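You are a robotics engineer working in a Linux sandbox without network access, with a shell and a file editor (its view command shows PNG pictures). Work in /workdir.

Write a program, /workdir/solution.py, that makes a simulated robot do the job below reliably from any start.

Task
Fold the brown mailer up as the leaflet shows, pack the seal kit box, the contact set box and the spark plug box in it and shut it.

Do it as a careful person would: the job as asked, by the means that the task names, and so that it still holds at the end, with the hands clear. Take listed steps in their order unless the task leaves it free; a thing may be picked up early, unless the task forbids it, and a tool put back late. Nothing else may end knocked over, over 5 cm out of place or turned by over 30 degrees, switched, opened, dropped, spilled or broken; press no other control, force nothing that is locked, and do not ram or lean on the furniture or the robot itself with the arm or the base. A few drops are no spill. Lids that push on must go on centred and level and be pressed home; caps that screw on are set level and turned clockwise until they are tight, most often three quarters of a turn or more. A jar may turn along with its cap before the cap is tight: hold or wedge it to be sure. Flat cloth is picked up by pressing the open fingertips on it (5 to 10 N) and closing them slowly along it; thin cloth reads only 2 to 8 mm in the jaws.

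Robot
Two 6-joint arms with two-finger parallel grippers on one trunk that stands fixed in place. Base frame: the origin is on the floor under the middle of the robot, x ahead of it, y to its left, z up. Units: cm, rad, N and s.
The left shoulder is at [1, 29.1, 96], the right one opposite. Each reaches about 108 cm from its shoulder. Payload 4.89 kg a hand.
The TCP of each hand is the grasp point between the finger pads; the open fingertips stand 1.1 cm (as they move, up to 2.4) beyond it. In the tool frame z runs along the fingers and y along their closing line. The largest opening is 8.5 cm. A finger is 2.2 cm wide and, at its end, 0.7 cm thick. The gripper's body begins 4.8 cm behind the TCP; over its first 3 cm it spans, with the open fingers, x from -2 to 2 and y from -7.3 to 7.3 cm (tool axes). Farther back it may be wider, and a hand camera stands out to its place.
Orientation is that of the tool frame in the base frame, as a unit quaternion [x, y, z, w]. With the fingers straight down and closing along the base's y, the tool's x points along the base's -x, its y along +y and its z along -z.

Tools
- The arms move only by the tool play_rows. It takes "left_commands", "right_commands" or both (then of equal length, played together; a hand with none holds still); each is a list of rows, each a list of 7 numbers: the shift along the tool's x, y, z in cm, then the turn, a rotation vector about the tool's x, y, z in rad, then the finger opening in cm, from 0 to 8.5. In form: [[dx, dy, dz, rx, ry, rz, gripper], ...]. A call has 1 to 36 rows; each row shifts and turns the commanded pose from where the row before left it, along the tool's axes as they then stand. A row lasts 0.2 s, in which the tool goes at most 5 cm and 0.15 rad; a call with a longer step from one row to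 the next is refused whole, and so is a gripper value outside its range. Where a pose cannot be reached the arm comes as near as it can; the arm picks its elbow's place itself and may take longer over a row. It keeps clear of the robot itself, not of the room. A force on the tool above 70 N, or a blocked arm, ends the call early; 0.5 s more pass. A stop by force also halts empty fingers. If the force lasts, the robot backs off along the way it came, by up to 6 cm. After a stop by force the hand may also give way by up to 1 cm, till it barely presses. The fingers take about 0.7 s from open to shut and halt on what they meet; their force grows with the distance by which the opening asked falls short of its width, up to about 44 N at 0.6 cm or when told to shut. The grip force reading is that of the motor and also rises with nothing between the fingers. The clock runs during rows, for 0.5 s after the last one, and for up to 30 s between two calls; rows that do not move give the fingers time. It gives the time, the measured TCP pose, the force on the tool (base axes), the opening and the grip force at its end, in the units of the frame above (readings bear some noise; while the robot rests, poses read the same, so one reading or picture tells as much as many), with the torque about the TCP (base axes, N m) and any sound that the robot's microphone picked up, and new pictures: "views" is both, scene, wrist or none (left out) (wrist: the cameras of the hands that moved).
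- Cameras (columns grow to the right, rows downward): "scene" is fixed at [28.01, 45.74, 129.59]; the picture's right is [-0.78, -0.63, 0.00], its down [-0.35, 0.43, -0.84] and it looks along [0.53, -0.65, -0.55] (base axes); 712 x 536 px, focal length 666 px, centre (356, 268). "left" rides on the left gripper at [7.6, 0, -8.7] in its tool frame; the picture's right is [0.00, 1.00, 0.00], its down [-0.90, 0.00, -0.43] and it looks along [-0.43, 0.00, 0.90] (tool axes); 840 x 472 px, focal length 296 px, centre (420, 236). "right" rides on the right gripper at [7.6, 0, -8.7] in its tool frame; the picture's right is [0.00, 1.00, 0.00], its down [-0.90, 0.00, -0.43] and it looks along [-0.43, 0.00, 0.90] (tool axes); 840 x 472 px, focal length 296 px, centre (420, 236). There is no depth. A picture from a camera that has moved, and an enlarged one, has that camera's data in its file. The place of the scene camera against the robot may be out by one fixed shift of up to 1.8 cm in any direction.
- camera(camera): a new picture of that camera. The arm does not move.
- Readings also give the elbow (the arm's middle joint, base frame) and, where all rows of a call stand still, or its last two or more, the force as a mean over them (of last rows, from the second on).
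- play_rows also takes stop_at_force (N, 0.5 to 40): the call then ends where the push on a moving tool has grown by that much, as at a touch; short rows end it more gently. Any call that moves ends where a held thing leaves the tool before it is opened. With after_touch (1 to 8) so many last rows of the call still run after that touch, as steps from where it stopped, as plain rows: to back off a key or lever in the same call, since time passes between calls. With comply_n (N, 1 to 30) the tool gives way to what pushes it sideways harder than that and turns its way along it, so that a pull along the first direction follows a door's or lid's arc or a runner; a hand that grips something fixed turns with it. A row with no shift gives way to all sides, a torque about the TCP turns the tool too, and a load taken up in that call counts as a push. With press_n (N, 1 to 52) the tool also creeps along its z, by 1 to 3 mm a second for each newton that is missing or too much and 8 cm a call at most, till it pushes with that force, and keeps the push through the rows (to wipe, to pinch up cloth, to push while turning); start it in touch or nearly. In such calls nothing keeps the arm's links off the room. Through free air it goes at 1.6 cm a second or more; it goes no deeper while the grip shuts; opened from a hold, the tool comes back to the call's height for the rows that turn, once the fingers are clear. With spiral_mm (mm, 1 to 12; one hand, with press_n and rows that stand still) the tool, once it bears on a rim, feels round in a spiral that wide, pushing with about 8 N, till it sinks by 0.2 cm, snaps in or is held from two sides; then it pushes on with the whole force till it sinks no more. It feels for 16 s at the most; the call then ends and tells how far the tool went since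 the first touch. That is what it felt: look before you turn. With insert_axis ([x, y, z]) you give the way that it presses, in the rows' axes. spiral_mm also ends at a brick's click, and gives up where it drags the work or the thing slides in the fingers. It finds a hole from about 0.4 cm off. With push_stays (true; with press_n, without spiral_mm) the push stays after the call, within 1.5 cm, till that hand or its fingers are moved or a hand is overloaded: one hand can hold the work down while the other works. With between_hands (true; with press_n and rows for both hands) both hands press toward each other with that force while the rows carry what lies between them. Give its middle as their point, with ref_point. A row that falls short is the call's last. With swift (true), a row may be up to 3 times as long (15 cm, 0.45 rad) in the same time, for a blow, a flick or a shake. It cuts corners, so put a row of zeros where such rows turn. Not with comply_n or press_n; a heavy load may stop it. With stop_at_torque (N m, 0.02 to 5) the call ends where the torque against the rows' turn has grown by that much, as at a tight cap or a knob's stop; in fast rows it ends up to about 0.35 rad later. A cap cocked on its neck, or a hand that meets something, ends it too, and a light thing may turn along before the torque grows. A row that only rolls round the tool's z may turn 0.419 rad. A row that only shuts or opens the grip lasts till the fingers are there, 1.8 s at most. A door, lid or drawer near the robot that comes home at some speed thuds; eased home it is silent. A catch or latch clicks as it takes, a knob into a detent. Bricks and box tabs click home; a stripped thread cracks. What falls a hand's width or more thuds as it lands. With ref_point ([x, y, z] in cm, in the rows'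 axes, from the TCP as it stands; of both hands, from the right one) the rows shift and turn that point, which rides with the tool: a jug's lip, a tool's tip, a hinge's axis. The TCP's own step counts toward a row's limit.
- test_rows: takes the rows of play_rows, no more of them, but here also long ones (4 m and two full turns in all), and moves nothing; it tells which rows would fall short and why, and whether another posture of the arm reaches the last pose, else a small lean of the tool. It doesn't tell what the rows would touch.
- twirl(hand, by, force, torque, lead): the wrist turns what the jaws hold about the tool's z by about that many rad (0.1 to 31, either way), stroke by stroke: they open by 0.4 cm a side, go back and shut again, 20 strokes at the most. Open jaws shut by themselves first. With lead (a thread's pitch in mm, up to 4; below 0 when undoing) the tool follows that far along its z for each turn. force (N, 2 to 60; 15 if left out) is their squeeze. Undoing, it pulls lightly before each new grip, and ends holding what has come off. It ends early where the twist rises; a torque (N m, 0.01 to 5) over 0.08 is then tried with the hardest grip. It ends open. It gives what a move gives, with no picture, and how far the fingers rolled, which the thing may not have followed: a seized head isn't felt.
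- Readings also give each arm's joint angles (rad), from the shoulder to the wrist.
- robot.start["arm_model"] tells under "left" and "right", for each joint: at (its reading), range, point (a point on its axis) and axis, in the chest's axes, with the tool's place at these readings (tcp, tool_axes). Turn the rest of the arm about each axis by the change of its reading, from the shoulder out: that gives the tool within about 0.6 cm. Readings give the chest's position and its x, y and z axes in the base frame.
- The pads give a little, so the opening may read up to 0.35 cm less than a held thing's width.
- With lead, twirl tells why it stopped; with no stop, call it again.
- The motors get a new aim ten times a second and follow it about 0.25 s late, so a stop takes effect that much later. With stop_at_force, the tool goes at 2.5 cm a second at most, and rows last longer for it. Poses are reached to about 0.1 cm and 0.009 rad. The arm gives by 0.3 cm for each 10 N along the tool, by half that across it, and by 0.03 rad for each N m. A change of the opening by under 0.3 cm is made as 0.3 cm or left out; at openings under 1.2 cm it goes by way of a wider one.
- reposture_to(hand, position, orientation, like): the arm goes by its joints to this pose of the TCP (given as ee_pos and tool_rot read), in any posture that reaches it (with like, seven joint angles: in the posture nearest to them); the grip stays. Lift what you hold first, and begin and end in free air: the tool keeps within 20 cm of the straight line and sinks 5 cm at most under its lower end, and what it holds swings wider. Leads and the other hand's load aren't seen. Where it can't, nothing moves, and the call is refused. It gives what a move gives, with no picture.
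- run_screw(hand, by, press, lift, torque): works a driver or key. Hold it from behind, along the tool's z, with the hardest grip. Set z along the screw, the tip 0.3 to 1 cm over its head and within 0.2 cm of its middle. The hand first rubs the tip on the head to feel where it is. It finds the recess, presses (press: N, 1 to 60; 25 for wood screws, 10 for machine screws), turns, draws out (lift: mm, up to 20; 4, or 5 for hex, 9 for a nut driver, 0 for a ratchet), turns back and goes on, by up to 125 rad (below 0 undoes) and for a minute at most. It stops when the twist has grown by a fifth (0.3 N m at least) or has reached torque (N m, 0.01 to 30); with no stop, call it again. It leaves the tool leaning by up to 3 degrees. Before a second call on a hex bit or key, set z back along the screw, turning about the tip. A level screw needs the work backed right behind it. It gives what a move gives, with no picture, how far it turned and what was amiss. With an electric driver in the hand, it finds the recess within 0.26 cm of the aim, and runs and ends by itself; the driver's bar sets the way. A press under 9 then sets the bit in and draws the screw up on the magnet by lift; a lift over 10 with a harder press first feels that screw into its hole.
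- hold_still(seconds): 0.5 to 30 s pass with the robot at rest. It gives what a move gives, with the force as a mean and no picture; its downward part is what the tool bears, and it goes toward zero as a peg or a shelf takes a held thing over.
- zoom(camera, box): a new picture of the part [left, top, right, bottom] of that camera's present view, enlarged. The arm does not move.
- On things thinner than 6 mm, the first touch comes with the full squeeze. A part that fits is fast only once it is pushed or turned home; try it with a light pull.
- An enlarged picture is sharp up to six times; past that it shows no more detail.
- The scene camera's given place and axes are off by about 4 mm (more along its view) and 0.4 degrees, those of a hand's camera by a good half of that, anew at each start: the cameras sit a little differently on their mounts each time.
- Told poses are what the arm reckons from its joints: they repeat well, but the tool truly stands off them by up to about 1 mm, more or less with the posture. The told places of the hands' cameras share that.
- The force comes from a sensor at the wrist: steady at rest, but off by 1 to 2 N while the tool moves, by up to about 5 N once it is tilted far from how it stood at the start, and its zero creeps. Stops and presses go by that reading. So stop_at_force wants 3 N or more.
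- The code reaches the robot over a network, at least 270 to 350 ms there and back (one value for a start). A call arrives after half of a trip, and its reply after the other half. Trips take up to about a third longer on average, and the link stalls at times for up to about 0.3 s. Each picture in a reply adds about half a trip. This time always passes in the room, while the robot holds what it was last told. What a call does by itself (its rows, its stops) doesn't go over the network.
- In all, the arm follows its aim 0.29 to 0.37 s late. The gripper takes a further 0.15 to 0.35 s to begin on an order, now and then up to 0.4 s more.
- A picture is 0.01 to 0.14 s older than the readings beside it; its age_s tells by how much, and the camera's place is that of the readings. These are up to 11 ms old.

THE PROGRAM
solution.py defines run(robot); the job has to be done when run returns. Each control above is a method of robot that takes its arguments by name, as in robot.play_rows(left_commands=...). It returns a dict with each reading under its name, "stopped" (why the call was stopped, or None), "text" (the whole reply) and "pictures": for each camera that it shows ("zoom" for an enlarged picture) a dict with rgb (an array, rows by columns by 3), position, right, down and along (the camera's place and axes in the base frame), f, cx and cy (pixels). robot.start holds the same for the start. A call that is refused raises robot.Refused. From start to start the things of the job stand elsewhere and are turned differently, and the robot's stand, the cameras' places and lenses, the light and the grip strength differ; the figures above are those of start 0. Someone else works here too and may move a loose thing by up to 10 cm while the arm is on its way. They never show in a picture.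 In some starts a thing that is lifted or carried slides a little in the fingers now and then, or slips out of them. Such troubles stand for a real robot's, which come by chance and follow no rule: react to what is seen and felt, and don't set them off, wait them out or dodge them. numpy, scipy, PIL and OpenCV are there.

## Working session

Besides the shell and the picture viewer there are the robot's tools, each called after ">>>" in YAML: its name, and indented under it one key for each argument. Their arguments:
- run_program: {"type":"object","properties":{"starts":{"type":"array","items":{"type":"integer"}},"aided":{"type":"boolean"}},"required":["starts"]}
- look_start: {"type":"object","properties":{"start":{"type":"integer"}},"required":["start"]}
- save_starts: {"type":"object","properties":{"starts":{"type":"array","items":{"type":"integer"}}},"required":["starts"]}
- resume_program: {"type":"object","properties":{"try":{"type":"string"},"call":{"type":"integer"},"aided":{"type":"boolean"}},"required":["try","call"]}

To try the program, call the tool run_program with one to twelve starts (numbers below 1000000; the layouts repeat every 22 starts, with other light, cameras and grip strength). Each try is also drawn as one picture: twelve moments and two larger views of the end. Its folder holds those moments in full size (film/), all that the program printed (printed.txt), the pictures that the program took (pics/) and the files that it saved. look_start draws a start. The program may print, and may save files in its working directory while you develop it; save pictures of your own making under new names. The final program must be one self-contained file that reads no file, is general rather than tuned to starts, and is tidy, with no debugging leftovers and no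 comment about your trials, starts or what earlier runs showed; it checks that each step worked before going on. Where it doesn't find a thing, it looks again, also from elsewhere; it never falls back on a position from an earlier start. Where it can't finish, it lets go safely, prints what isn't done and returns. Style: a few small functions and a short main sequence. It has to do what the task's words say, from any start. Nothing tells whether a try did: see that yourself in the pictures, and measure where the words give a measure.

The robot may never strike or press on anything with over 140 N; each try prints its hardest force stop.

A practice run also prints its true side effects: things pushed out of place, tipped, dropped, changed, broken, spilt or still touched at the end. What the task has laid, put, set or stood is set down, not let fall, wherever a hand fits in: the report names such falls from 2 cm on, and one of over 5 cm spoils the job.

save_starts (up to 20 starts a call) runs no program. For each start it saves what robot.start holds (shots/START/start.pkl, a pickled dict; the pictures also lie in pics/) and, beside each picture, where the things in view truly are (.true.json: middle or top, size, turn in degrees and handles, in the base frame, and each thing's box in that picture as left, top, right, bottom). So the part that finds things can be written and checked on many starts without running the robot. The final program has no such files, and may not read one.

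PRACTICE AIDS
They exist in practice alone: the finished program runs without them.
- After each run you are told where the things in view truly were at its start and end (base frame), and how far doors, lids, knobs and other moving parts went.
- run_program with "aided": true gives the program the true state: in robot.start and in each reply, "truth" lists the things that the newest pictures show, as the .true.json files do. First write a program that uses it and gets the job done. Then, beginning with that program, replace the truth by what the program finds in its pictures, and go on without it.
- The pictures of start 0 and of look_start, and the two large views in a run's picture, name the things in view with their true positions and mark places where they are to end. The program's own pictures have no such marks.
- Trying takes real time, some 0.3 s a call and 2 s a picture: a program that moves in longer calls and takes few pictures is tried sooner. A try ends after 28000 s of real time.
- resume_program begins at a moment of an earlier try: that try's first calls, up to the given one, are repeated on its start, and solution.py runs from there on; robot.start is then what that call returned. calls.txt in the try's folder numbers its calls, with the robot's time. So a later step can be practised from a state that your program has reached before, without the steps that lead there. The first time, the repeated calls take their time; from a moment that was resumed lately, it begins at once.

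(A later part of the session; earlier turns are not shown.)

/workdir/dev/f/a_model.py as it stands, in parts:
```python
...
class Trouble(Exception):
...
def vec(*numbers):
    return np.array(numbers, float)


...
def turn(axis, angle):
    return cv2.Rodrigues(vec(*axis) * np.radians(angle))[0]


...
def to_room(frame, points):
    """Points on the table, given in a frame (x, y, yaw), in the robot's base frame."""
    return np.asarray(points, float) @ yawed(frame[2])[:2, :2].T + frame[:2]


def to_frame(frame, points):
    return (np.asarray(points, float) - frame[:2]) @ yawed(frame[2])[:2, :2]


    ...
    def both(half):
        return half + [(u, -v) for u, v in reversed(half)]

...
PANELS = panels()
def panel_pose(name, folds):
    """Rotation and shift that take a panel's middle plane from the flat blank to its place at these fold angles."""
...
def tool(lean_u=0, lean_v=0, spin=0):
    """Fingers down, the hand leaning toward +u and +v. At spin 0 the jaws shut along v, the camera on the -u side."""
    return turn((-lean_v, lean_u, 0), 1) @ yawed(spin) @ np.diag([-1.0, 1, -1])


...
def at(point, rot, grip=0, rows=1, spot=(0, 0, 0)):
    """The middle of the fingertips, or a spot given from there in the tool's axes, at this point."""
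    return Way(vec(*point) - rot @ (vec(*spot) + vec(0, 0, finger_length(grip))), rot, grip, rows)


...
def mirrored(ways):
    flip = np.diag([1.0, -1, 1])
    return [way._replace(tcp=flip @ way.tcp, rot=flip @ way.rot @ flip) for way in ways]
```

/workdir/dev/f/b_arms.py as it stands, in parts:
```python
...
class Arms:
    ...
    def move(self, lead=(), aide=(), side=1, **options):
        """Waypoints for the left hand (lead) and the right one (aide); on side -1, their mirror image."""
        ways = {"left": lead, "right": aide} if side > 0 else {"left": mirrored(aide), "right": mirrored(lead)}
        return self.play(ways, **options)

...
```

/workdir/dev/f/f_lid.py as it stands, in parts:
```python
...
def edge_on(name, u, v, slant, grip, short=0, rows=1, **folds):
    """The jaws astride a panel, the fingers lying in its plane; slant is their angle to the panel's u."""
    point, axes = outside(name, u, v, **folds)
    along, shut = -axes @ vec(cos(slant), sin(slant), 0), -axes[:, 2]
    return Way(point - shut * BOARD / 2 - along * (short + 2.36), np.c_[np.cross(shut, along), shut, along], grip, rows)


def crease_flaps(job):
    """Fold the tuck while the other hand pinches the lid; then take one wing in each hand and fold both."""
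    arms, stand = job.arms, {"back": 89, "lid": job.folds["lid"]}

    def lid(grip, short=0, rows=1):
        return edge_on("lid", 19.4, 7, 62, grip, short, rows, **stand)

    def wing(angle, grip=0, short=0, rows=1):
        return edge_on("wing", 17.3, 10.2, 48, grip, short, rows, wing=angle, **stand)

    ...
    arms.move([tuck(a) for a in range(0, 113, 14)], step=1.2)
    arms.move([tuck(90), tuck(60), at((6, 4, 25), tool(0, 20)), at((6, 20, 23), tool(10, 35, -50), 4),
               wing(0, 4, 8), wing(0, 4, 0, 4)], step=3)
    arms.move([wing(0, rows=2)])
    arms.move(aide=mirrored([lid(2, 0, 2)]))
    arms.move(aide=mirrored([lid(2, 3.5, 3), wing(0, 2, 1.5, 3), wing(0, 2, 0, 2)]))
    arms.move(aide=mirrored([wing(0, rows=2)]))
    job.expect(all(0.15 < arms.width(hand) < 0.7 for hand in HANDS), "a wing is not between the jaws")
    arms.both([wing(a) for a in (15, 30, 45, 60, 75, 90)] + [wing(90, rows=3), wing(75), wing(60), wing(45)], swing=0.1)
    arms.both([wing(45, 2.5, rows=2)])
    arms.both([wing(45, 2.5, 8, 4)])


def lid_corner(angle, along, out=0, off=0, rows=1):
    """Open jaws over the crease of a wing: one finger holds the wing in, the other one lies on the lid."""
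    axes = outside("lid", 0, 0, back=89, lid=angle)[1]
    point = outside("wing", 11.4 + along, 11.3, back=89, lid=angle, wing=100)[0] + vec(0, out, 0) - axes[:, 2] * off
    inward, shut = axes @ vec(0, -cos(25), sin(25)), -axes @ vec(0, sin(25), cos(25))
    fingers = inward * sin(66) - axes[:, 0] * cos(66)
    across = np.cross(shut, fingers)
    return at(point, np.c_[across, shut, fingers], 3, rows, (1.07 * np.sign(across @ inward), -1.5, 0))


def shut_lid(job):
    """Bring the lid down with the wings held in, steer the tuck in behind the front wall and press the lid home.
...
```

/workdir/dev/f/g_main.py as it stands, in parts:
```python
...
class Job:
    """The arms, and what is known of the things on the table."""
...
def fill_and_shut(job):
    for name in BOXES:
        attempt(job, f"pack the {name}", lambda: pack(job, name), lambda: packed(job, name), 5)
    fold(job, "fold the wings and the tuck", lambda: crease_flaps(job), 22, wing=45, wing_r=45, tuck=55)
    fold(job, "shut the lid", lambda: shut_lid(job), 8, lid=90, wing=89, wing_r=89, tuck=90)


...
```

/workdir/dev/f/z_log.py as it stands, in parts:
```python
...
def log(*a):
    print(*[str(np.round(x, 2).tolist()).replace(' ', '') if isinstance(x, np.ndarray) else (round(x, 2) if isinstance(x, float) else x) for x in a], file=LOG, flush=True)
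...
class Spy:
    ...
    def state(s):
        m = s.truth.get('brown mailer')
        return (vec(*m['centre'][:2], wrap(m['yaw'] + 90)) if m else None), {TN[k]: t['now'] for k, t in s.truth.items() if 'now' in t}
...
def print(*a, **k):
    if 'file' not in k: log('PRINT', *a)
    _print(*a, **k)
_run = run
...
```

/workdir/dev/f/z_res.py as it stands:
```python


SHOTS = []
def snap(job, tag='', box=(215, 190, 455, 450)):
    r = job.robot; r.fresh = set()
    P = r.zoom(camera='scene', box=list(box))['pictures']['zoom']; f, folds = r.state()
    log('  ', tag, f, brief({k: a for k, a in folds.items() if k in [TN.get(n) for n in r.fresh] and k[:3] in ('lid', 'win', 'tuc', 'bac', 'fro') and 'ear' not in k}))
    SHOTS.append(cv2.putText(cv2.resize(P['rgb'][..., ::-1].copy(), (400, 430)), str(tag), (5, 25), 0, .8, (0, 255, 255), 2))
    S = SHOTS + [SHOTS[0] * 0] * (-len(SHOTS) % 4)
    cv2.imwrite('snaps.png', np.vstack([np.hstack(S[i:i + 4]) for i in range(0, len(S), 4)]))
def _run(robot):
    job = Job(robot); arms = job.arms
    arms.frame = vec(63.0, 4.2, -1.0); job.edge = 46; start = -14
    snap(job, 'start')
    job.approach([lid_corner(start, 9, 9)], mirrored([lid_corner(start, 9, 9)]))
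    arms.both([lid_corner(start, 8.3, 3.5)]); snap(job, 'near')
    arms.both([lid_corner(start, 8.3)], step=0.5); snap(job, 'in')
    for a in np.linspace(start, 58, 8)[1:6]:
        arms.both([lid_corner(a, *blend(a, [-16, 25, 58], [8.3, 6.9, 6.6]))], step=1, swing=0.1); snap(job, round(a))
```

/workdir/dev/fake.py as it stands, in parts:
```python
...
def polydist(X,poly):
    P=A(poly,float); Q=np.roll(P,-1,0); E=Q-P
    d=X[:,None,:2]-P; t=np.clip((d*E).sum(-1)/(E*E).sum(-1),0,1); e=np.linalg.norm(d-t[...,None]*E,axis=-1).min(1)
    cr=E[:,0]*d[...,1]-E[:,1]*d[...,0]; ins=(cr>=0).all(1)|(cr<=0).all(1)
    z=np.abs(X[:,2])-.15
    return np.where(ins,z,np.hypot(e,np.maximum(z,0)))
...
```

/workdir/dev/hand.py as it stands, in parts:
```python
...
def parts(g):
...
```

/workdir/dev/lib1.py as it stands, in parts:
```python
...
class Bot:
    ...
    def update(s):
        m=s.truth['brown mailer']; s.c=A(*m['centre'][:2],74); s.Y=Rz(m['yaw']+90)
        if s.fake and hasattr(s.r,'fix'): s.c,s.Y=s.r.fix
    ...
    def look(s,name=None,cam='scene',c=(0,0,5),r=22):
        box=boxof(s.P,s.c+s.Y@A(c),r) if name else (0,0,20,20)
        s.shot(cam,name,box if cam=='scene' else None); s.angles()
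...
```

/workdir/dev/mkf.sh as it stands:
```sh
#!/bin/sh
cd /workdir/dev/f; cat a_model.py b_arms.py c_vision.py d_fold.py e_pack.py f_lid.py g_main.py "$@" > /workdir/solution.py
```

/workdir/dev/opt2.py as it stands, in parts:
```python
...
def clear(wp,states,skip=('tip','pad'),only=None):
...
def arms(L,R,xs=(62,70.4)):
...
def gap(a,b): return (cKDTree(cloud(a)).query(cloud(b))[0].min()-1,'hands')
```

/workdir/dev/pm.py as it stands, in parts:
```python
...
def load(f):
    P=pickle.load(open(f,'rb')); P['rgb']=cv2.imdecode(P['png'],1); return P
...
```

```bash
cd /workdir; cat runs/034_start20/log.txt | cut -c1-200
```

```text
   start [63.0,4.2,-1.0] wingR=44 wing=44 tuck=55 lid=-18
2 _run:4 t592 L [6.9,17.2,13.9] F[1,1,0] g3.00/0 R [6.8,-17.1,14.0] F[1,1,4] g3.00/0 
5 _run:5 t594 L [6.7,11.7,13.2] F[1,2,-1] g3.00/0 R [6.6,-11.6,13.3] F[1,1,3] g3.00/0 
   near [63.0,4.2,-1.0] wingR=47 wing=46 tuck=55 lid=-17
7 _run:6 t597 L [6.7,8.4,13.2] F[1,3,0] g3.03/1 R [6.7,-8.2,13.3] F[1,-3,3] g3.00/0 
   in [63.1,5.6,0.0] wingR=68 wing=126 tuck=55 lid=-16 back=90
9 _run:8 t599 L [5.4,8.3,12.8] F[2,1,0] g3.03/2 R [5.3,-8.2,13.0] F[2,-1,3] g3.00/0 
   -4 [62.8,5.8,-2.0] wingR=68 wing=123 tuck=55 lid=-9 back=91
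11 _run:8 t601 L [4.2,8.3,12.4] F[2,2,1] g3.07/2 R [4.0,-8.1,12.4] F[1,-1,3] g3.00/0 
   7 [62.7,5.8,-2.0] wingR=68 wing=124 tuck=55 back=91
13 _run:8 t603 L [3.2,8.3,11.5] F[3,2,1] g3.07/2 R [3.0,-8.1,11.6] F[1,-1,2] g3.00/0 
   17 [62.6,5.8,-2.0] wingR=68 wing=124 tuck=55 lid=10
15 _run:8 t605 L [2.4,8.3,10.8] F[3,2,2] g3.07/2 R [2.2,-8.1,10.8] F[2,-1,3] g3.00/0 
   27 [62.6,5.8,-2.0] wingR=68 wing=124 tuck=55 lid=19
17 _run:8 t607 L [1.6,8.3,10.1] F[4,1,6] g3.15/3 R [1.5,-8.2,10.0] F[3,-1,5] g3.00/0 
   37 [62.3,5.7,-2.0] wingR=67 wing=123 tuck=55 lid=26
```

View /workdir/runs/034_start20/snaps.png

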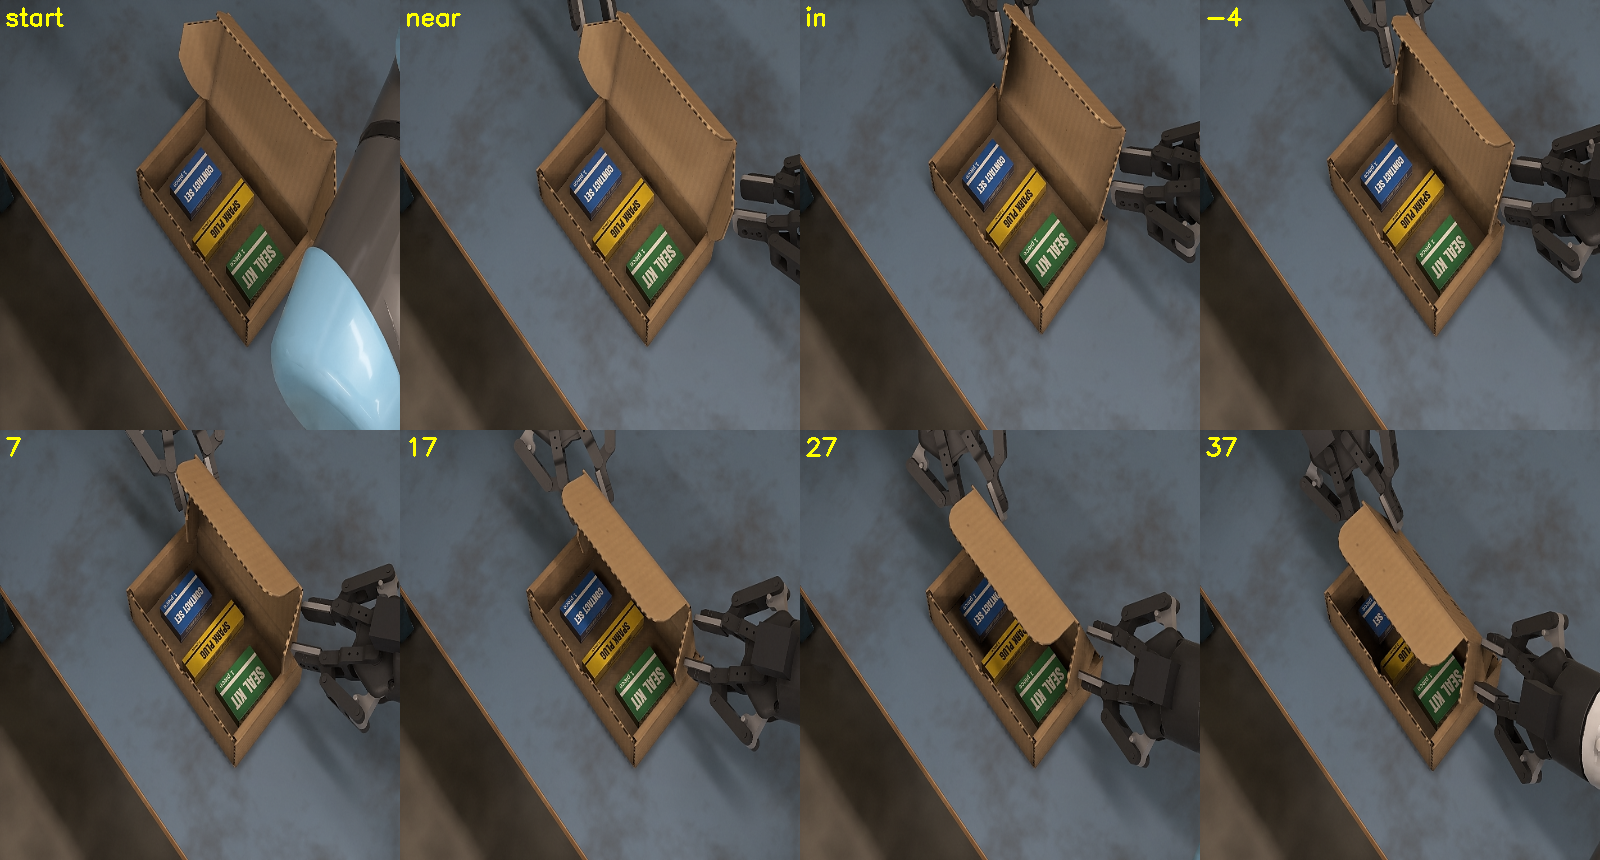

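```bash
cd /workdir/dev
cat > /tmp/t1.py <<'EOF'
exec(open('/workdir/dev/opt2.py').read())
src=open('/workdir/dev/f/f_lid.py').read(); exec(src[:src.index('def crease_flaps')])
T=dict(front=89,back=90,outer=90,outer_r=90,top=90,top_r=90,inner=90,inner_r=90,front_ear=90,back_ear=90,front_ear_r=90,back_ear_r=90,tuck=55)
for lid in (-16,):
  for slant in (40,48,56,64):
    for a in (90,110,125,135):
        w=lambda an,g=0: edge_on("wing",17.3,10.2,slant,g,back=89,lid=lid,wing=an)
        st=dict(T,lid=lid,wing=a,wing_r=44)
        L=w(a); R=mirrored([w(44)])[0]; R2=mirrored([w(62)])[0]
        c=clear(L,[st],only=('lid','tuck'))
        print(slant,a,round(c[0],1),c[1:],'arms',np.round(arms(L,R)[0],1),np.round(arms(L,R2)[0],1),'gap',round(gap(L,R2)[0],1))
EOF
python3 /tmp/t1.py
```

```text
40 90 -0.1 ('link', 'wing') arms 9 9 gap 7.2
40 110 -0.1 ('link', 'tuck') arms 8.4 5.6 gap 4.6
40 125 -0.1 ('link', 'tuck') arms 5.8 3.2 gap 3.7
40 135 -0.1 ('link', 'tuck') arms 4.1 1.2 gap 1.5
48 90 -0.1 ('link', 'wing') arms 9 9 gap 7.7
48 110 -0.1 ('link', 'wing') arms 8.5 5.5 gap 5.0
48 125 -0.1 ('link', 'tuck') arms 5.3 2.5 gap 3.2
48 135 -0.1 ('body', 'tuck') arms 3.3 0.1 gap 0.4
56 90 -0.1 ('link', 'wing') arms 9 9 gap 8.2
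56 110 -0.1 ('link', 'wing') arms 8.6 5.5 gap 5.4
56 125 -0.1 ('body', 'tuck') arms 4.9 1.9 gap 2.5
56 135 -0.1 ('link', 'tuck') arms 2.4 -1.0 gap -0.7
64 90 -0.1 ('link', 'wing') arms 9 9 gap 8.6
64 110 -0.1 ('link', 'wing') arms 8.7 5.3 gap 5.7
64 125 -0.0 ('link', 'wing') arms 4.4 1.3 gap 2.1
64 135 -0.1 ('body', 'tuck') arms 1.5 -2.1 gap -0.7
```

```bash
cd /workdir/dev; cat > /tmp/t1.py <<'EOF'
exec(open('/workdir/dev/opt2.py').read())
src=open('/workdir/dev/f/f_lid.py').read(); exec(src[:src.index('def crease_flaps')])
T=dict(front=89,back=90,outer=90,outer_r=90,top=90,top_r=90,inner=90,inner_r=90,front_ear=90,back_ear=90,front_ear_r=90,back_ear_r=90,tuck=55)
ALL=dict(PANELS)
def clear2(wp,st):
    p,R,g=wp[:3]; out={}
    for nm,X in parts(g).items():
        X=X[::2]@R.T+p
        for k in PANELS:
            if k=='wing': continue
            Q,t=panel_pose(k,st); Z=(X-t)@Q; Z=Z[np.abs(Z[:,2])<4]
            if len(Z): out[k]=min(out.get(k,(9,)),(round(polydist(Z,PANELS[k][3]).min(),1),nm))
    return {k:v for k,v in out.items() if v[0]<2.5}
for lid in (-16,):
  for u,slant in ((17.3,48),(16.5,48),(17.3,60),(16.5,60),(17.3,72)):
    for a in (0,90,110,122):
        w=lambda an,g=0: edge_on("wing",u,10.2,slant,g,back=89,lid=lid,wing=an)
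        st=dict(T,lid=lid,wing=a,wing_r=44)
        L=w(a); R=mirrored([w(min(a,55))])[0]
        print(u,slant,a,clear2(L,st),'arms',np.round(arms(L,R)[0],1))
EOF
python3 /tmp/t1.py | sed 's/np.float64//g'
```

```text
17.3 48 0 {'lid': ((0.8), 'tip')} arms 9
17.3 48 90 {'lid': ((0.4), 'tip'), 'tuck': ((1.8), 'body')} arms 9
17.3 48 110 {'lid': ((0.2), 'tip'), 'tuck': ((0.1), 'link')} arms 6.7
17.3 48 122 {'lid': ((0.1), 'tip'), 'tuck': ((-0.1), 'body')} arms 4.2
16.5 48 0 {'lid': ((0.8), 'tip')} arms 9
16.5 48 90 {'lid': ((0.4), 'tip'), 'tuck': ((1.7), 'body')} arms 9
16.5 48 110 {'lid': ((0.2), 'tip'), 'tuck': ((0.0), 'body')} arms 6.7
16.5 48 122 {'lid': ((0.1), 'tip'), 'tuck': ((-0.1), 'body')} arms 4.2
17.3 60 0 {'lid': ((1.0), 'tip')} arms 9
17.3 60 90 {'lid': ((0.6), 'tip')} arms 9
17.3 60 110 {'lid': ((0.4), 'tip'), 'tuck': ((1.5), 'body')} arms 6.7
17.3 60 122 {'lid': ((0.2), 'tip'), 'tuck': ((0.4), 'body')} arms 3.6
16.5 60 0 {'lid': ((1.0), 'tip')} arms 9
16.5 60 90 {'lid': ((0.6), 'tip')} arms 9
16.5 60 110 {'lid': ((0.4), 'tip'), 'tuck': ((1.9), 'body')} arms 6.7
16.5 60 122 {'lid': ((0.2), 'tip'), 'tuck': ((1.0), 'body')} arms 3.6
17.3 72 0 {'lid': ((1.2), 'tip')} arms 9
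17.3 72 90 {'lid': ((0.8), 'tip')} arms 9
17.3 72 110 {'lid': ((0.6), 'tip')} arms 6.6
17.3 72 122 {'lid': ((0.4), 'tip'), 'tuck': ((2.3), 'body')} arms 3.0
```

```bash
cd /workdir/dev; python3 - <<'EOF'
p='f/f_lid.py'; s=open(p).read()
s=s.replace('return edge_on("wing", 17.3, 10.2, 48, grip','return edge_on("wing", 16.9, 10.4, 66, grip')
old=s[s.index("    arms.both([wing(a) for a in (15, 30"):s.index("def lid_corner")]
new='''    left = (15, 30, 45, 60, 75, 90, 106, 122, 122, 107, 92, 77, 62, 62, 62, 62, 62, 62)
    right = (10, 20, 30, 40, 45, 50, 52, 54, 54, 69, 84, 99, 114, 122, 122, 102, 82, 62)
    arms.move([wing(a, rows=3) for a in left], mirrored([wing(a, rows=3) for a in right]))
    arms.both([wing(62, 2.5, rows=2)])
    arms.both([wing(62, 2.5, 7, 4), at((-1, 18, 18), tool(-20, 20, -60), 3)])


'''
s=s.replace(old,new)
s=s.replace("then take one wing in each hand and fold both.","then take one wing in each hand and fold them in turn.")
open(p,'w').write(s)
p='f/g_main.py'; s=open(p).read()
s=s.replace("wing=45, wing_r=45, tuck=55","wing=62, wing_r=62, tuck=55")
open(p,'w').write(s)
EOF
./mkf.sh z_log.py z_truth.py; python3 fk2.py 20,5 2>&1 | cut -c1-200 | tail -40; grep -n "crease_flaps\|_look" ../runs/032_start20/log.txt | sed -n '/t54/,$p' | head -4 | cut -c1-120
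```

```text
== start 20
  - move the seal kit box out of the way
  - lay the blank out
  - lay the blank out
82 fold_back_wall:11 (22) LIM left j6 0.15
85 fold_back_wall:12 (6) LIM left j6 0.18
89 fold_back_wall:18 (25) LIM left j6 0.11
138 roll_side:24 (16) hands:-0.0@15
139 roll_side:26 (3) hands:-0.1@0
162 roll_side:24 (16) hands:-0.0@15
163 roll_side:26 (3) hands:-0.1@0
253 shut_lid:24 (20) LIM left j6 0.17
The mailer is folded, packed and shut.
t 501 calls 261 far 92 [62.  4.  0.] 
== start 5
  - move the contact set box out of the way
64 fold_back_wall:11 (22) LIM left j6 0.16
67 fold_back_wall:12 (6) LIM left j6 0.19
71 fold_back_wall:18 (25) LIM left j6 0.12
120 roll_side:24 (16) hands:-0.0@15
121 roll_side:26 (3) hands:-0.1@0
136 roll_side:24 (16) hands:-0.0@15
137 roll_side:26 (3) hands:-0.1@0
The mailer is folded, packed and shut.
t 443 calls 235 far 101 [70.4  4.   0. ] 
199:262 _look:1 t542 L [-3.4,22.0,25.1] F[0,0,0] R [-2.6,-22.0,25.0] F[0,0,0] 
201:266 crease_flaps:13 t547 L [13.0,6.0,25.0] F[0,0,1] R [9.4,-15.5,17.9] F[1,1,3] g7.07/0 
202:269 crease_flaps:15 t551 L F[1,0,1] R [8.1,-7.5,13.9] F[1,0,3] g7.07/0 
203:270 crease_flaps:16 t553 L F[1,0,0] R [8.1,-6.9,13.5] F[1,1,3] g0.33/18 
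```

```bash
cd /workdir/dev; python3 - <<'EOF'
p='f/z_res.py'; s=open(p).read()
s=s[:s.index("def _run(robot):")]+'''def _run(robot):
    job = Job(robot); arms = job.arms
    job.edge = 46; job.folds.update(lid=-16)
    snap(job, 'start'); arms.frame = robot.state()[0]
    crease_flaps(job); job.look(); snap(job, 'creased'); job.folds.update(lid=-16)
    move = arms.move; k = [0]
    def spy(*a, **kw):
        move(*a, **kw); k[0] += 1
        if k[0] > 2: snap(job, k[0])
    arms.move = spy
    shut_lid(job); arms.move = move; job.look()
'''
open(p,'w').write(s)
EOF
./mkf.sh z_log.py z_truth.py z_res.py
```

```text
(no output)
```

>>> resume_program:
  try: "032_start20"
  call: 265
  aided: true

```text
start 20: the program ran to its end; ended at 640 s after 47 calls; force stops 0; side effects: none; picture: runs/035_start20/film.png
truly, at the start (base frame, cm): brown mailer middle [76.6, 0.0, 74.1], turned 31.0 degrees; seal kit box middle [68.6, -25.4, 74.9], turned -113.0 degrees; brown mailer inside top [76.4, 0.4, 74.3], turned 31.0 degrees; contact set box middle [80.6, -21.9, 74.9], turned -91.0 degrees; spark plug box middle [76.5, 40.3, 75.1], turned 89.0 degrees; brown mailer tuck flap middle [63.7, 21.4, 74.1], turned to -0.0 degrees (shut 90.0, open 0.0); brown mailer left front ear middle [70.8, -13.4, 74.1], turned to -0.0 degrees (shut 90.0, open 0.0); brown mailer right lid wing middle [77.0, 20.2, 74.1], turned to 0.0 degrees (shut 90.0, open 0.0); brown mailer lid middle [67.8, 14.5, 74.1], turned to -0.0 degrees (shut 90.0, open 0.0); brown mailer left inner wall middle [60.3, -9.9, 74.1], turned to 0.0 degrees (shut 90.0, open 0.0); brown mailer left wall top middle [63.0, -8.3, 74.1], turned to 0.0 degrees (shut 90.0, open 0.0);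 brown mailer left outer wall middle [65.7, -6.6, 74.1], turned to -0.0 degrees (shut 90.0, open 0.0); brown mailer left lid wing middle [58.5, 9.0, 74.1], turned to 0.0 degrees (shut 90.0, open 0.0); brown mailer back wall middle [72.2, 7.4, 74.1], turned to -0.0 degrees (shut 90.0, open 0.0); brown mailer right back ear middle [82.5, 13.5, 74.1], turned to 0.0 degrees (shut 90.0, open 0.0); brown mailer front wall middle [81.1, -7.2, 74.1], turned to 0.0 degrees (shut 90.0, open 0.0)
truly, at the end (base frame, cm): brown mailer left wall top middle [63.0, 13.6, 80.0], turned to 79.9 degrees (shut 90.0, open 0.0); brown mailer right wall top middle [63.1, -5.4, 79.9], turned to 92.1 degrees (shut 90.0, open 0.0); brown mailer right outer wall middle [63.1, -5.8, 77.1], turned to 89.5 degrees (shut 90.0, open 0.0); brown mailer left outer wall middle [63.0, 13.9, 77.1], turned to 89.6 degrees (shut 90.0, open 0.0); brown mailer right lid wing middle [63.1, -4.6, 77.6], turned to 88.9 degrees (shut 90.0, open 0.0); brown mailer left lid wing middle [63.1, 12.8, 77.6], turned to 88.9 degrees (shut 90.0, open 0.0); brown mailer left inner wall middle [63.0, 13.2, 77.2], turned to 99.3 degrees (shut 90.0, open 0.0); brown mailer right inner wall middle [63.1, -5.0, 77.1], turned to 87.2 degrees (shut 90.0, open 0.0); brown mailer lid middle [63.1, 4.1, 79.7], turned to 91.0 degrees (shut 90.0, open 0.0); brown mailer front wall middle [57.4, 4.1, 77.0], turned to 89.1 degrees (shut 90.0, open 0.0); brown mailer tuck flap middle [57.7, 4.1, 76.9], turned to 88.5 degrees (shut 90.0, open 0.0); brown mailer back wall middle [68.6, 4.1, 77.1], turned to 91.3 degrees (shut 90.0, open 0.0)
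truly, parts that move: brown mailer tuck flap turns from 90 (shut) to 0 (open) degrees: -0 at the start, -0 to 111.8 on the way, 88.5 at the end; brown mailer left front ear turns from 90 (shut) to 0 (open) degrees: -0 at the start, -72.9 to 172 on the way, 89.5 at the end; brown mailer right lid wing turns from 90 (shut) to 0 (open) degrees: 0 at the start, -1.4 to 99.4 on the way, 88.9 at the end; brown mailer lid turns from 90 (shut) to 0 (open) degrees: -0 at the start, -43.2 to 91 on the way, 91 at the end; brown mailer left inner wall turns from 90 (shut) to 0 (open) degrees: 0 at the start, 0 to 110.7 on the way, 99.3 at the end; brown mailer left wall top turns from 90 (shut) to 0 (open) degrees: 0 at the start, 0 to 79.9 on the way, 79.9 at the end; brown mailer left outer wall turns from 90 (shut) to 0 (open) degrees: -0 at the start, -0 to 90.6 on the way, 89.6 at the end; brown mailer left lid wing turns from 90 (shut) to 0 (open) degrees: 0 at the start, -4.3 to 94.9 on the way, 88.9 at the end
```

```bash
cd /workdir; cat runs/035_start20/log.txt | cut -c1-170
```

```text
   start [63.0,4.2,-1.0] 
2 crease_flaps:13 t548 L [13.0,5.9,24.9] F[0,0,0] R [9.4,-15.7,17.9] F[1,1,3] g7.07/0 
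5 crease_flaps:15 t550 L F[0,1,1] R [8.2,-7.8,13.9] F[1,0,3] g7.07/0 
6 crease_flaps:16 t553 L F[0,1,1] R [8.1,-7.0,13.5] F[1,0,4] g0.30/18 
7 crease_flaps:18 t554 L [12.5,-0.1,18.8] F[0,1,1] R F[2,0,3] g0.30/18 
8 crease_flaps:19 t558 L [4.8,-0.1,16.5] F[2,1,4] R F[-1,2,3] g0.37/19 
9 crease_flaps:20 t563 L [7.3,10.5,11.1] F[1,1,1] g4.00/0 R F[0,1,4] g0.33/19 
10 crease_flaps:22 t565 L [7.2,10.3,11.1] F[-1,1,3] g0.30/17 R F[2,1,4] g0.30/18 
11 crease_flaps:23 t567 L F[0,0,3] g0.33/18 R [8.1,-7.0,13.6] F[1,1,3] g2.00/0 
12 crease_flaps:24 t570 L F[0,0,4] g0.33/18 R [7.3,-10.4,11.2] F[2,1,4] g2.00/0 
13 crease_flaps:25 t571 L F[-1,1,4] g0.30/18 R [7.3,-10.5,11.2] F[2,0,4] g0.33/18 
14 crease_flaps:29 t580 L [5.7,9.0,11.7] F[0,-4,5] g0.33/18 R [5.8,-8.5,11.7] F[3,-1,0] g0.33/18 
15 crease_flaps:29 t584 L [5.9,9.5,11.7] F[2,0,5] g0.30/18 R [6.0,-9.6,11.6] F[2,1,3] g0.30/17 
16 crease_flaps:30 t587 L [5.8,9.5,11.7] F[1,0,2] g2.48/0 R [6.0,-9.6,11.6] F[3,0,1] g2.48/0 
17 crease_flaps:31 t590 L [-1.1,18.0,18.0] F[0,0,1] g3.00/0 R [-1.0,-18.1,18.0] F[1,0,1] g3.00/0 
18 _look:1 t592 L [-3.4,21.8,25.1] F[0,1,0] R [-2.5,-22.1,25.1] F[0,0,0] 
    [63.1,4.1,0.0] wingR=62 wing=61 topR=92 top=80 tuck=57 outerR=90 frontER=90 outer=90 frontE=90 innerR=87 inner=99 | stale:
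   creased [63.1,4.1,0.0] wingR=62 wing=61 tuck=57
23 spy:1 t599 L [7.1,17.2,13.8] F[1,1,-1] g3.00/0 R [7.2,-17.3,13.9] F[1,1,4] g3.00/0 
26 spy:1 t601 L [6.9,11.7,13.1] F[1,1,-1] g3.00/0 R [7.0,-11.7,13.2] F[0,1,4] g3.00/0 
27 spy:1 t604 L [6.9,8.3,13.1] F[1,3,-1] g3.00/0 R [7.0,-8.4,13.2] F[1,0,4] g3.00/1 
   3 [63.1,4.1,0.0] wingR=96 wing=95 tuck=57 lid=-17
29 spy:1 t608 L [0.4,8.7,8.0] F[2,0,3] g3.03/1 R [0.5,-8.8,8.0] F[2,1,3] g3.00/1 
   4 [62.9,4.1,1.0] wingR=88 wing=88
31 spy:1 t614 L [-2.4,0.1,14.4] F[0,0,1] g3.59/0 R F[3,1,4] g3.03/0 
   5 [62.8,4.1,0.0] wingR=88 wing=88 tuck=57 lid=52 back=91 front=89
33 spy:1 t617 L [-4.4,0.2,11.7] F[0,0,3] g3.59/0 R F[2,1,3] g3.00/0 
   6 [62.8,4.1,0.0] wingR=88 wing=88 tuck=64 lid=56 front=89
35 spy:1 t622 L F[0,1,2] g3.59/0 R [6.7,-0.1,3.6] F[0,1,2] 
   7 [62.8,4.1,0.0] wingR=88 wing=88 tuck=65 lid=55 back=91 front=90
37 spy:1 t626 L [-3.3,0.1,8.2] F[-2,1,5] g3.81/4 R F[3,1,2] 
   8 [63.2,4.1,0.0] wingR=88 wing=88 tuck=104 lid=67 back=91 front=90
39 spy:1 t628 L [-4.2,0.1,8.0] F[2,1,3] g3.63/2 R F[1,0,2] stopped in row 3 (left hand): the held thing left the tool; the commanded pose is now the measured one
40 spy:1 t631 L [-5.2,-0.0,5.9] F[1,0,3] g3.59/1 R [6.6,-0.1,3.6] F[0,1,2] 
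   9 [63.1,4.1,0.0] wingR=89 tuck=89 lid=91 back=91 front=89
42 spy:1 t636 L [-6.0,20.0,16.0] F[0,0,0] R [10.0,-18.0,14.0] F[0,0,0] 
   10 [63.1,4.1,0.0] wingR=89 wing=89
44 _look:1 t638 L [-3.0,22.0,25.0] F[0,0,0] R [-3.0,-22.1,25.0] F[0,0,0] 
    [63.1,4.1,0.0] wingR=89 wing=89 topR=92 top=80 outerR=90 frontER=90 outer=90 frontE=90 innerR=87 inner=99 backER=90 | stale:
```

```bash
cd /workdir/dev
python3 - <<'EOF'
import cv2,numpy as np,glob
ims=[]
for n in range(24):
    f=sorted(glob.glob(f'/workdir/shots/{n}/pics/*right.png'))[0]
    ims.append(cv2.putText(cv2.resize(cv2.imread(f),(400,225),interpolation=cv2.INTER_AREA),str(n),(5,20),0,.7,(0,255,255),2))
cv2.imwrite('/tmp/m.png',np.vstack([np.hstack(ims[i:i+4]) for i in range(0,24,4)]))
EOF
```

```text
(no output)
```

View /tmp/m.png

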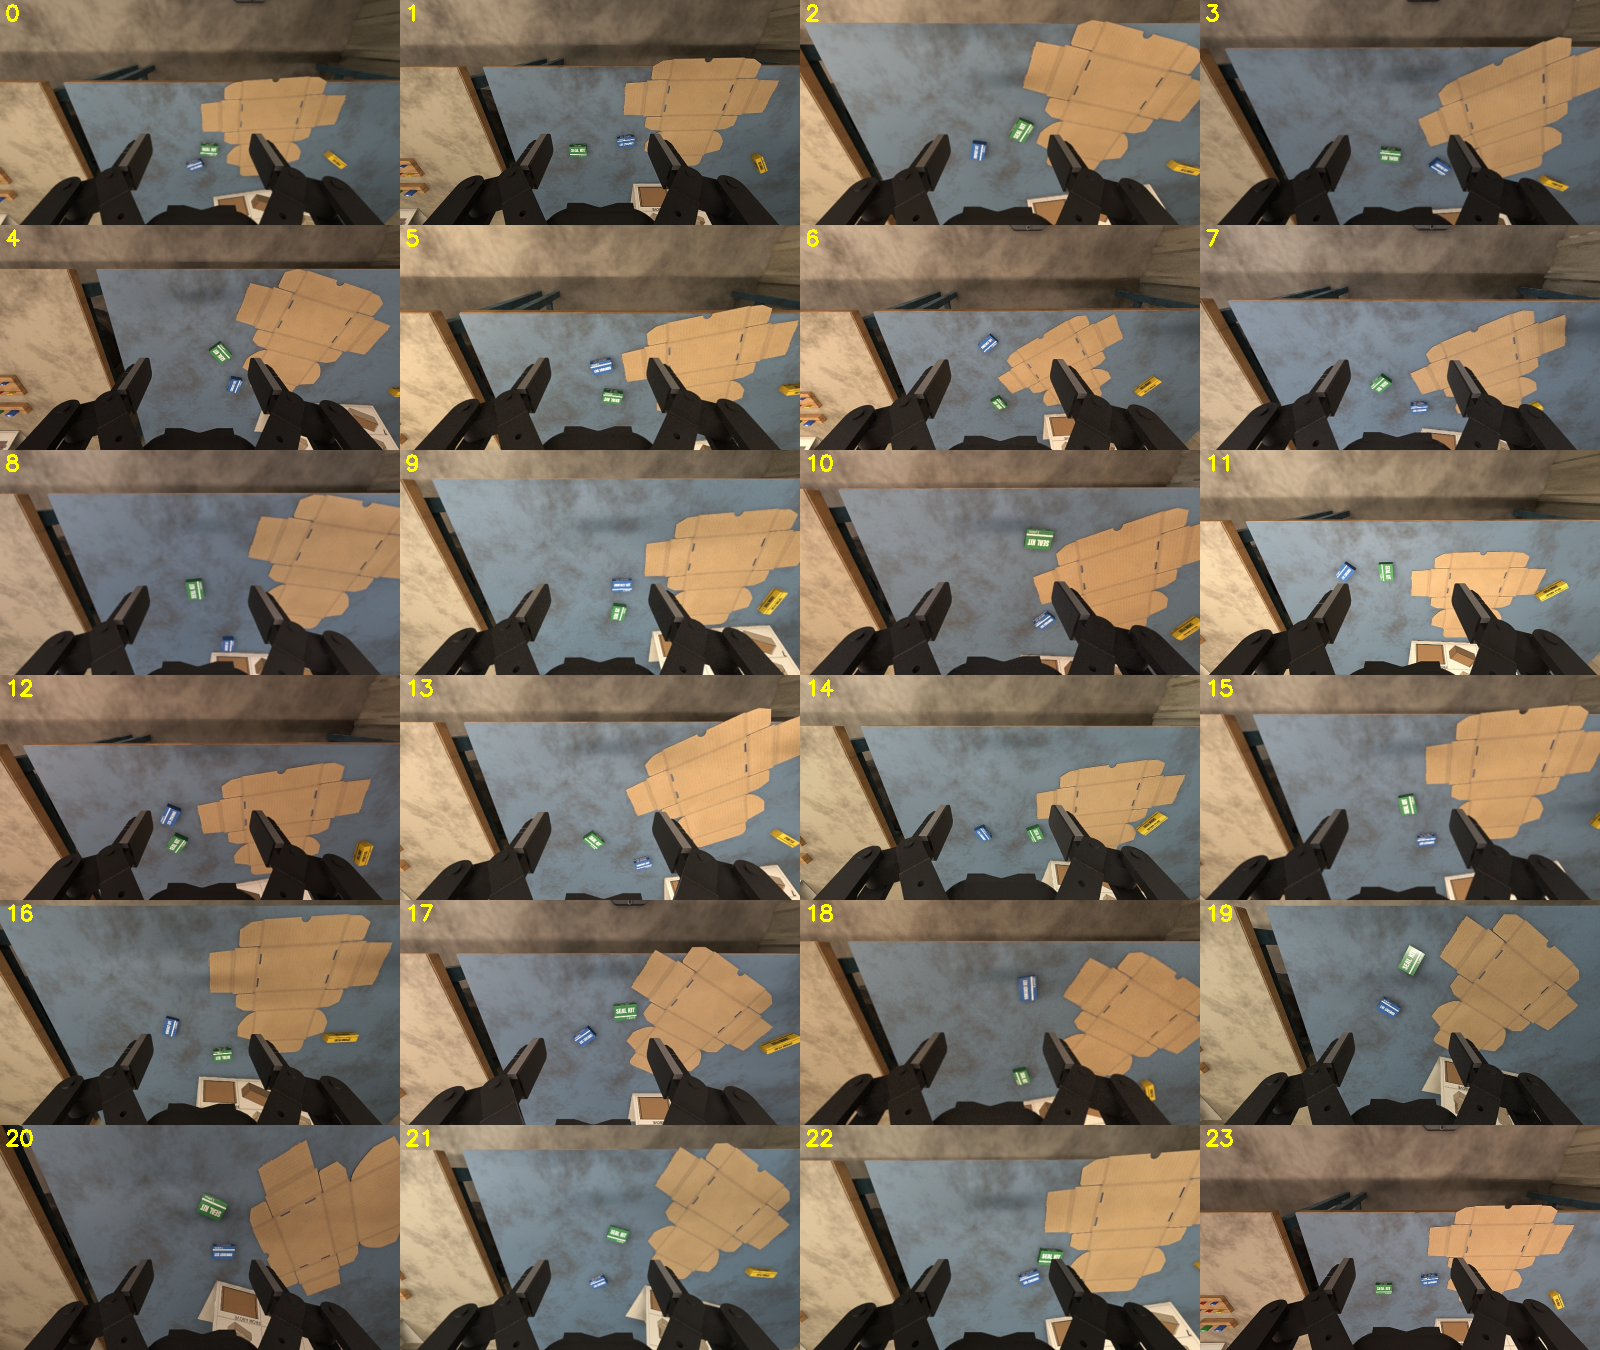

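```bash
cd /workdir/dev; cat > vl.py <<'EOF'
"""offline vision helpers"""
import pickle,glob,json,cv2,numpy as np,os,sys
def shot(n):
    S=pickle.load(open(f'/workdir/shots/{n}/start.pkl','rb')); T={}
    for f in glob.glob(f'/workdir/shots/{n}/pics/*.true.json'):
        J=json.load(open(f)); J=J if isinstance(J,list) else J.get('things',J)
        for t in J: T[t['name'].replace('brown mailer ','')]=t
    return S,T
def pic(run,n):
    P=pickle.load(open(f'/workdir/runs/{run}/p{n:03d}.pkl','rb')); P['rgb']=cv2.imdecode(P['png'],1); return P
def pics(run):
    return [int(os.path.basename(f)[1:4]) for f in sorted(glob.glob(f'/workdir/runs/{run}/p*.pkl'))]
def grid(ims,w=2,size=None):
    if size: ims=[cv2.resize(i,size,interpolation=cv2.INTER_AREA) for i in ims]
    ims=ims+[ims[0]*0]*(-len(ims)%w)
    cv2.imwrite('/tmp/m.png',np.vstack([np.hstack(ims[i:i+w]) for i in range(0,len(ims),w)]))
EOF
cat > /tmp/t2.py <<'EOF'
import sys; sys.path.insert(0,'/workdir/dev')
from vl import *
exec(open('/workdir/dev/f/a_model.py').read())
def proj(P,X):
    d=np.asarray(X)-P['position']; z=d@np.array(P['along']); return np.c_[d@np.array(P['right'])/z*P['f']+P['cx'],d@np.array(P['down'])/z*P['f']+P['cy']]
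S,T=shot(0); print(T['seal kit box']); print({k:v for k,v in S['pictures']['left'].items() if k!='rgb'})
rng=np.random.default_rng(0)
for n in list(range(26))+[44,45]:
    S,T=shot(n); m=T['brown mailer']; fr=vec(*m['centre'][:2],m['yaw']+90); line='%2d'%n
    for h in ('right','left'):
        P=S['pictures'][h]; I=cv2.GaussianBlur(P['rgb'].astype(np.float32),(0,0),1)+4; L=np.log(I); a=L[...,0]-L[...,2]; b=L[...,1]-(L[...,0]+L[...,2])/2; V=I.max(2)
        def samp(xy,z):
            q=proj(P,np.c_[xy,np.full(len(xy),z)]).round().astype(int); q=q[(q[:,0]>=0)&(q[:,0]<840)&(q[:,1]>=0)&(q[:,1]<472)]; q=q[V[q[:,1],q[:,0]]>62]
            return a[q[:,1],q[:,0]],b[q[:,1],q[:,0]],V[q[:,1],q[:,0]]
        c=samp(to_room(fr,rng.uniform((-10,-8),(20,8),(2000,2))),74.3)
        xy=rng.uniform((64,-50),(88,50),(4000,2)); uv=to_frame(fr,xy); xy=xy[(np.abs(uv[:,1])>24)]
        t=samp(xy,74); ta,tb=np.median(t[0]),np.median(t[1])
        line+=' |%s tab %5.2f %5.2f V%3.0f [%5.2f %4.2f] card %4.2f..%4.2f %5.2f V%3.0f'%(h[0],ta,tb,np.median(t[2]),*np.percentile(t[0]-ta,(3,93)),*np.percentile(c[0]-ta,(5,95)),np.median(c[1])-tb,np.median(c[2]))
        for nm in (('seal kit box','contact set box') if h=='right' else ('spark plug box',)):
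            if nm in T:
                B=T[nm]; s=samp(B['centre'][:2]+rng.uniform(-1.2,1.2,(200,2))*(1.4 if h=='right' else .8),76)
                if len(s[0])>20: line+=' %s %5.2f %5.2f'%(nm[:2],np.percentile(s[0],15 if nm[0]=='c' else 50 if nm[1]=='e' else 80)-ta,np.percentile(s[1],80 if nm[0]=='s' else 50)-tb)
    print(line)
EOF
python3 /tmp/t2.py
```

```text
{'name': 'seal kit box', 'centre': [81.0, -29.7, 74.9], 'size': [6.0, 4.5, 1.8], 'yaw': 86.0, 'tilt': 0, 'foot_top_z': [74.0, 75.8], 'box': [181, 290, 227, 319]}
{'position': array([ 47.72,   8.33, 116.43]), 'right': array([ 7.e-04,  1.e+00, -7.e-04]), 'down': array([ 9.027e-01, -4.000e-04,  4.303e-01]), 'along': array([ 4.303e-01, -9.000e-04, -9.027e-01]), 'f': 295.8, 'cx': 420.0, 'cy': 236.0, 'age_s': 0.07}
 0 |r tab -0.11  0.03 V111 [-0.04 0.07] card 0.35..0.78  0.05 V189 se  0.19  0.28 co -0.41 -0.04 |l tab -0.07  0.02 V113 [-0.05 0.10] card 0.65..0.77  0.05 V198 sp  1.65  0.48
 1 |r tab -0.09  0.02 V112 [-0.06 0.07] card 0.72..0.76  0.05 V182 se  0.15  0.47 co -0.64 -0.02 |l tab -0.08  0.02 V132 [-0.04 0.10] card 0.72..0.76  0.05 V221 sp  1.59  0.46
 2 |r tab -0.06  0.02 V125 [-0.20 0.29] card 0.72..0.76  0.05 V199 se  0.18  0.43 co -0.63 -0.03 |l tab -0.07  0.02 V112 [-0.13 0.17] card 0.72..0.77  0.05 V192 sp  1.62  0.47
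 3 |r tab -0.11  0.01 V116 [-0.04 0.13] card 0.72..0.75  0.05 V183 se  0.19  0.33 co -0.47 -0.02 |l tab -0.10 -0.02 V121 [-0.06 0.11] card 0.32..0.74  0.05 V191 sp  1.41  0.40
 4 |r tab -0.06  0.00 V117 [-0.06 0.05] card 0.70..0.75  0.06 V192 se  0.18  0.49 co -0.68 -0.02 |l tab -0.11  0.01 V103 [-0.04 0.06] card 0.72..0.76  0.05 V182 sp  1.72  0.51
 5 |r tab -0.06  0.03 V139 [-0.10 0.31] card 0.69..0.73  0.05 V218 se  0.16  0.40 co -0.64 -0.03 |l tab -0.09  0.02 V107 [-0.08 0.23] card 0.33..0.74  0.05 V164 sp  1.71  0.53
 6 |r tab -0.07  0.01 V122 [-0.04 0.30] card 0.31..0.75  0.05 V211 se  0.21  0.36 co -0.63 -0.02 |l tab -0.08  0.01 V102 [-0.04 0.09] card 0.34..0.75  0.05 V192 sp  1.85  0.59
 7 |r tab -0.15  0.00 V139 [-0.05 0.13] card 0.29..0.74  0.04 V204 se  0.19  0.43 co -0.41 -0.03 |l tab -0.11 -0.01 V144 [-0.06 0.17] card 0.69..0.73  0.04 V234 sp  1.49  0.49
 8 |r tab -0.15 -0.01 V121 [-0.06 0.08] card 0.72..0.75  0.05 V183 se  0.20  0.36 co -0.41 -0.04 |l tab -0.25  0.01 V136 [-0.05 0.21] card 0.72..0.75  0.04 V203 sp  1.63  0.49
 9 |r tab -0.10  0.02 V148 [-0.08 0.04] card 0.69..0.73  0.05 V220 se  0.15  0.37 co -0.46 -0.03 |l tab -0.08  0.02 V132 [-0.05 0.07] card 0.36..0.74  0.04 V219 sp  1.44  0.44
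10 |r tab -0.03 -0.00 V131 [-0.04 0.04] card 0.72..0.77  0.06 V203 se  0.19  0.50 co -0.49 -0.02 |l tab -0.11  0.02 V107 [-0.06 0.08] card 0.25..0.78  0.05 V179 sp  1.53  0.43
11 |r tab -0.08  0.02 V157 [-0.09 0.19] card 0.29..0.72  0.04 V246 se  0.14  0.40 co -0.66 -0.02 |l tab -0.10  0.03 V129 [-0.07 0.29] card 0.30..0.73  0.04 V205 sp  1.34  0.42
12 |r tab -0.06 -0.01 V101 [-0.21 0.08] card 0.34..0.77  0.05 V176 se  0.18  0.47 co -0.66 -0.02 |l tab -0.11  0.00 V104 [-0.06 0.09] card 0.31..0.76  0.05 V178 sp  1.61  0.46
13 |r tab -0.09  0.01 V148 [-0.05 0.07] card 0.69..0.73  0.05 V233 se  0.15  0.42 co -0.45 -0.03 |l tab -0.04  0.02 V123 [-0.05 0.07] card 0.69..0.74  0.05 V207 sp  1.62  0.51
14 |r tab -0.10  0.03 V141 [-0.06 0.05] card 0.68..0.73  0.05 V206 se  0.15  0.42 co -0.65 -0.01 |l tab -0.08  0.03 V132 [-0.05 0.06] card 0.29..0.73  0.04 V216 sp  1.28  0.40
15 |r tab -0.09  0.01 V129 [-0.06 0.12] card 0.72..0.75  0.05 V210 se  0.19  0.30 co -0.33 -0.03 |l tab -0.14  0.01 V104 [-0.03 0.08] card 0.74..0.77  0.05 V193 sp  1.60  0.45
16 |r tab -0.08  0.02 V107 [-0.17 0.10] card 0.72..0.76  0.05 V176 se  0.20  0.41 co -0.66 -0.02 |l tab -0.11  0.02 V107 [-0.05 0.10] card 0.74..0.77  0.05 V170 sp  1.80  0.56
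17 |r tab -0.13  0.00 V123 [-0.13 0.38] card 0.37..0.76  0.05 V195 se  0.18  0.50 co -0.63 -0.02 |l tab -0.00 -0.01 V110 [-0.14 0.34] card 0.69..0.74  0.05 V192 sp  1.72  0.57
18 |r tab -0.03  0.01 V114 [-0.06 0.07] card 0.72..0.76  0.06 V192 se  0.22  0.30 co -0.55 -0.03 |l tab -0.06  0.01 V106 [-0.06 0.06] card 0.66..0.77  0.05 V179 sp  1.62  0.46
19 |r tab -0.16  0.03 V105 [-0.60 0.12] card 0.75..0.79  0.05 V168 se  0.25  0.21 co -0.73 -0.02 |l tab -0.12  0.04 V 87 [-0.04 0.37] card 0.35..0.80  0.04 V156 sp  1.71  0.49
20 |r tab -0.06 -0.00 V105 [-0.05 0.04] card 0.71..0.75  0.06 V156 se  0.21  0.51 co -0.70 -0.01 |l tab -0.13 -0.00 V104 [-0.05 0.36] card 0.74..0.77  0.04 V188 sp  1.72  0.52
21 |r tab -0.15  0.02 V131 [-0.08 0.06] card 0.71..0.74  0.05 V188 se  0.18  0.34 co -0.49 -0.04 |l tab -0.13  0.04 V106 [-0.03 0.11] card 0.74..0.79  0.04 V179 sp  1.36  0.36
22 |r tab -0.10  0.03 V136 [-0.04 0.05] card 0.70..0.73  0.05 V210 se  0.16  0.34 co -0.55 -0.03 |l tab -0.12  0.03 V121 [-0.06 0.09] card 0.71..0.75  0.05 V206 sp  1.69  0.55
23 |r tab -0.06 -0.01 V135 [-0.06 0.06] card 0.30..0.73  0.05 V223 se  0.15  0.39 co -0.61 -0.00 |l tab -0.05 -0.01 V138 [-0.04 0.06] card 0.69..0.73  0.05 V244 sp  1.06  0.35
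24 |r tab -0.19  0.02 V128 [-0.19 0.08] card 0.69..0.73  0.04 V181 se  0.19  0.51 co -0.67 -0.02 |l tab -0.23  0.03 V131 [-0.18 0.33] card 0.59..0.75  0.04 V198 sp  1.41  0.39
25 |r tab -0.02  0.01 V111 [-0.05 0.08] card 0.70..0.74  0.06 V182 se  0.15  0.50 co -0.83 -0.00 |l tab -0.12  0.02 V115 [-0.11 0.09] card 0.26..0.75  0.05 V184 sp  1.33  0.35
44 |r tab -0.20  0.01 V162 [-0.05 0.10] card 0.69..0.74  0.04 V218 se  0.19  0.42 co -0.58 -0.02 |l tab -0.12  0.00 V131 [-0.06 0.10] card 0.36..0.75  0.04 V207 sp  1.30  0.38
45 |r tab -0.18  0.01 V145 [-0.06 0.18] card 0.35..0.74  0.04 V209 se  0.21  0.34 co -0.54 -0.03 |l tab -0.21  0.03 V141 [-0.04 0.06] card 0.72..0.76  0.04 V219 sp  1.57  0.49
```

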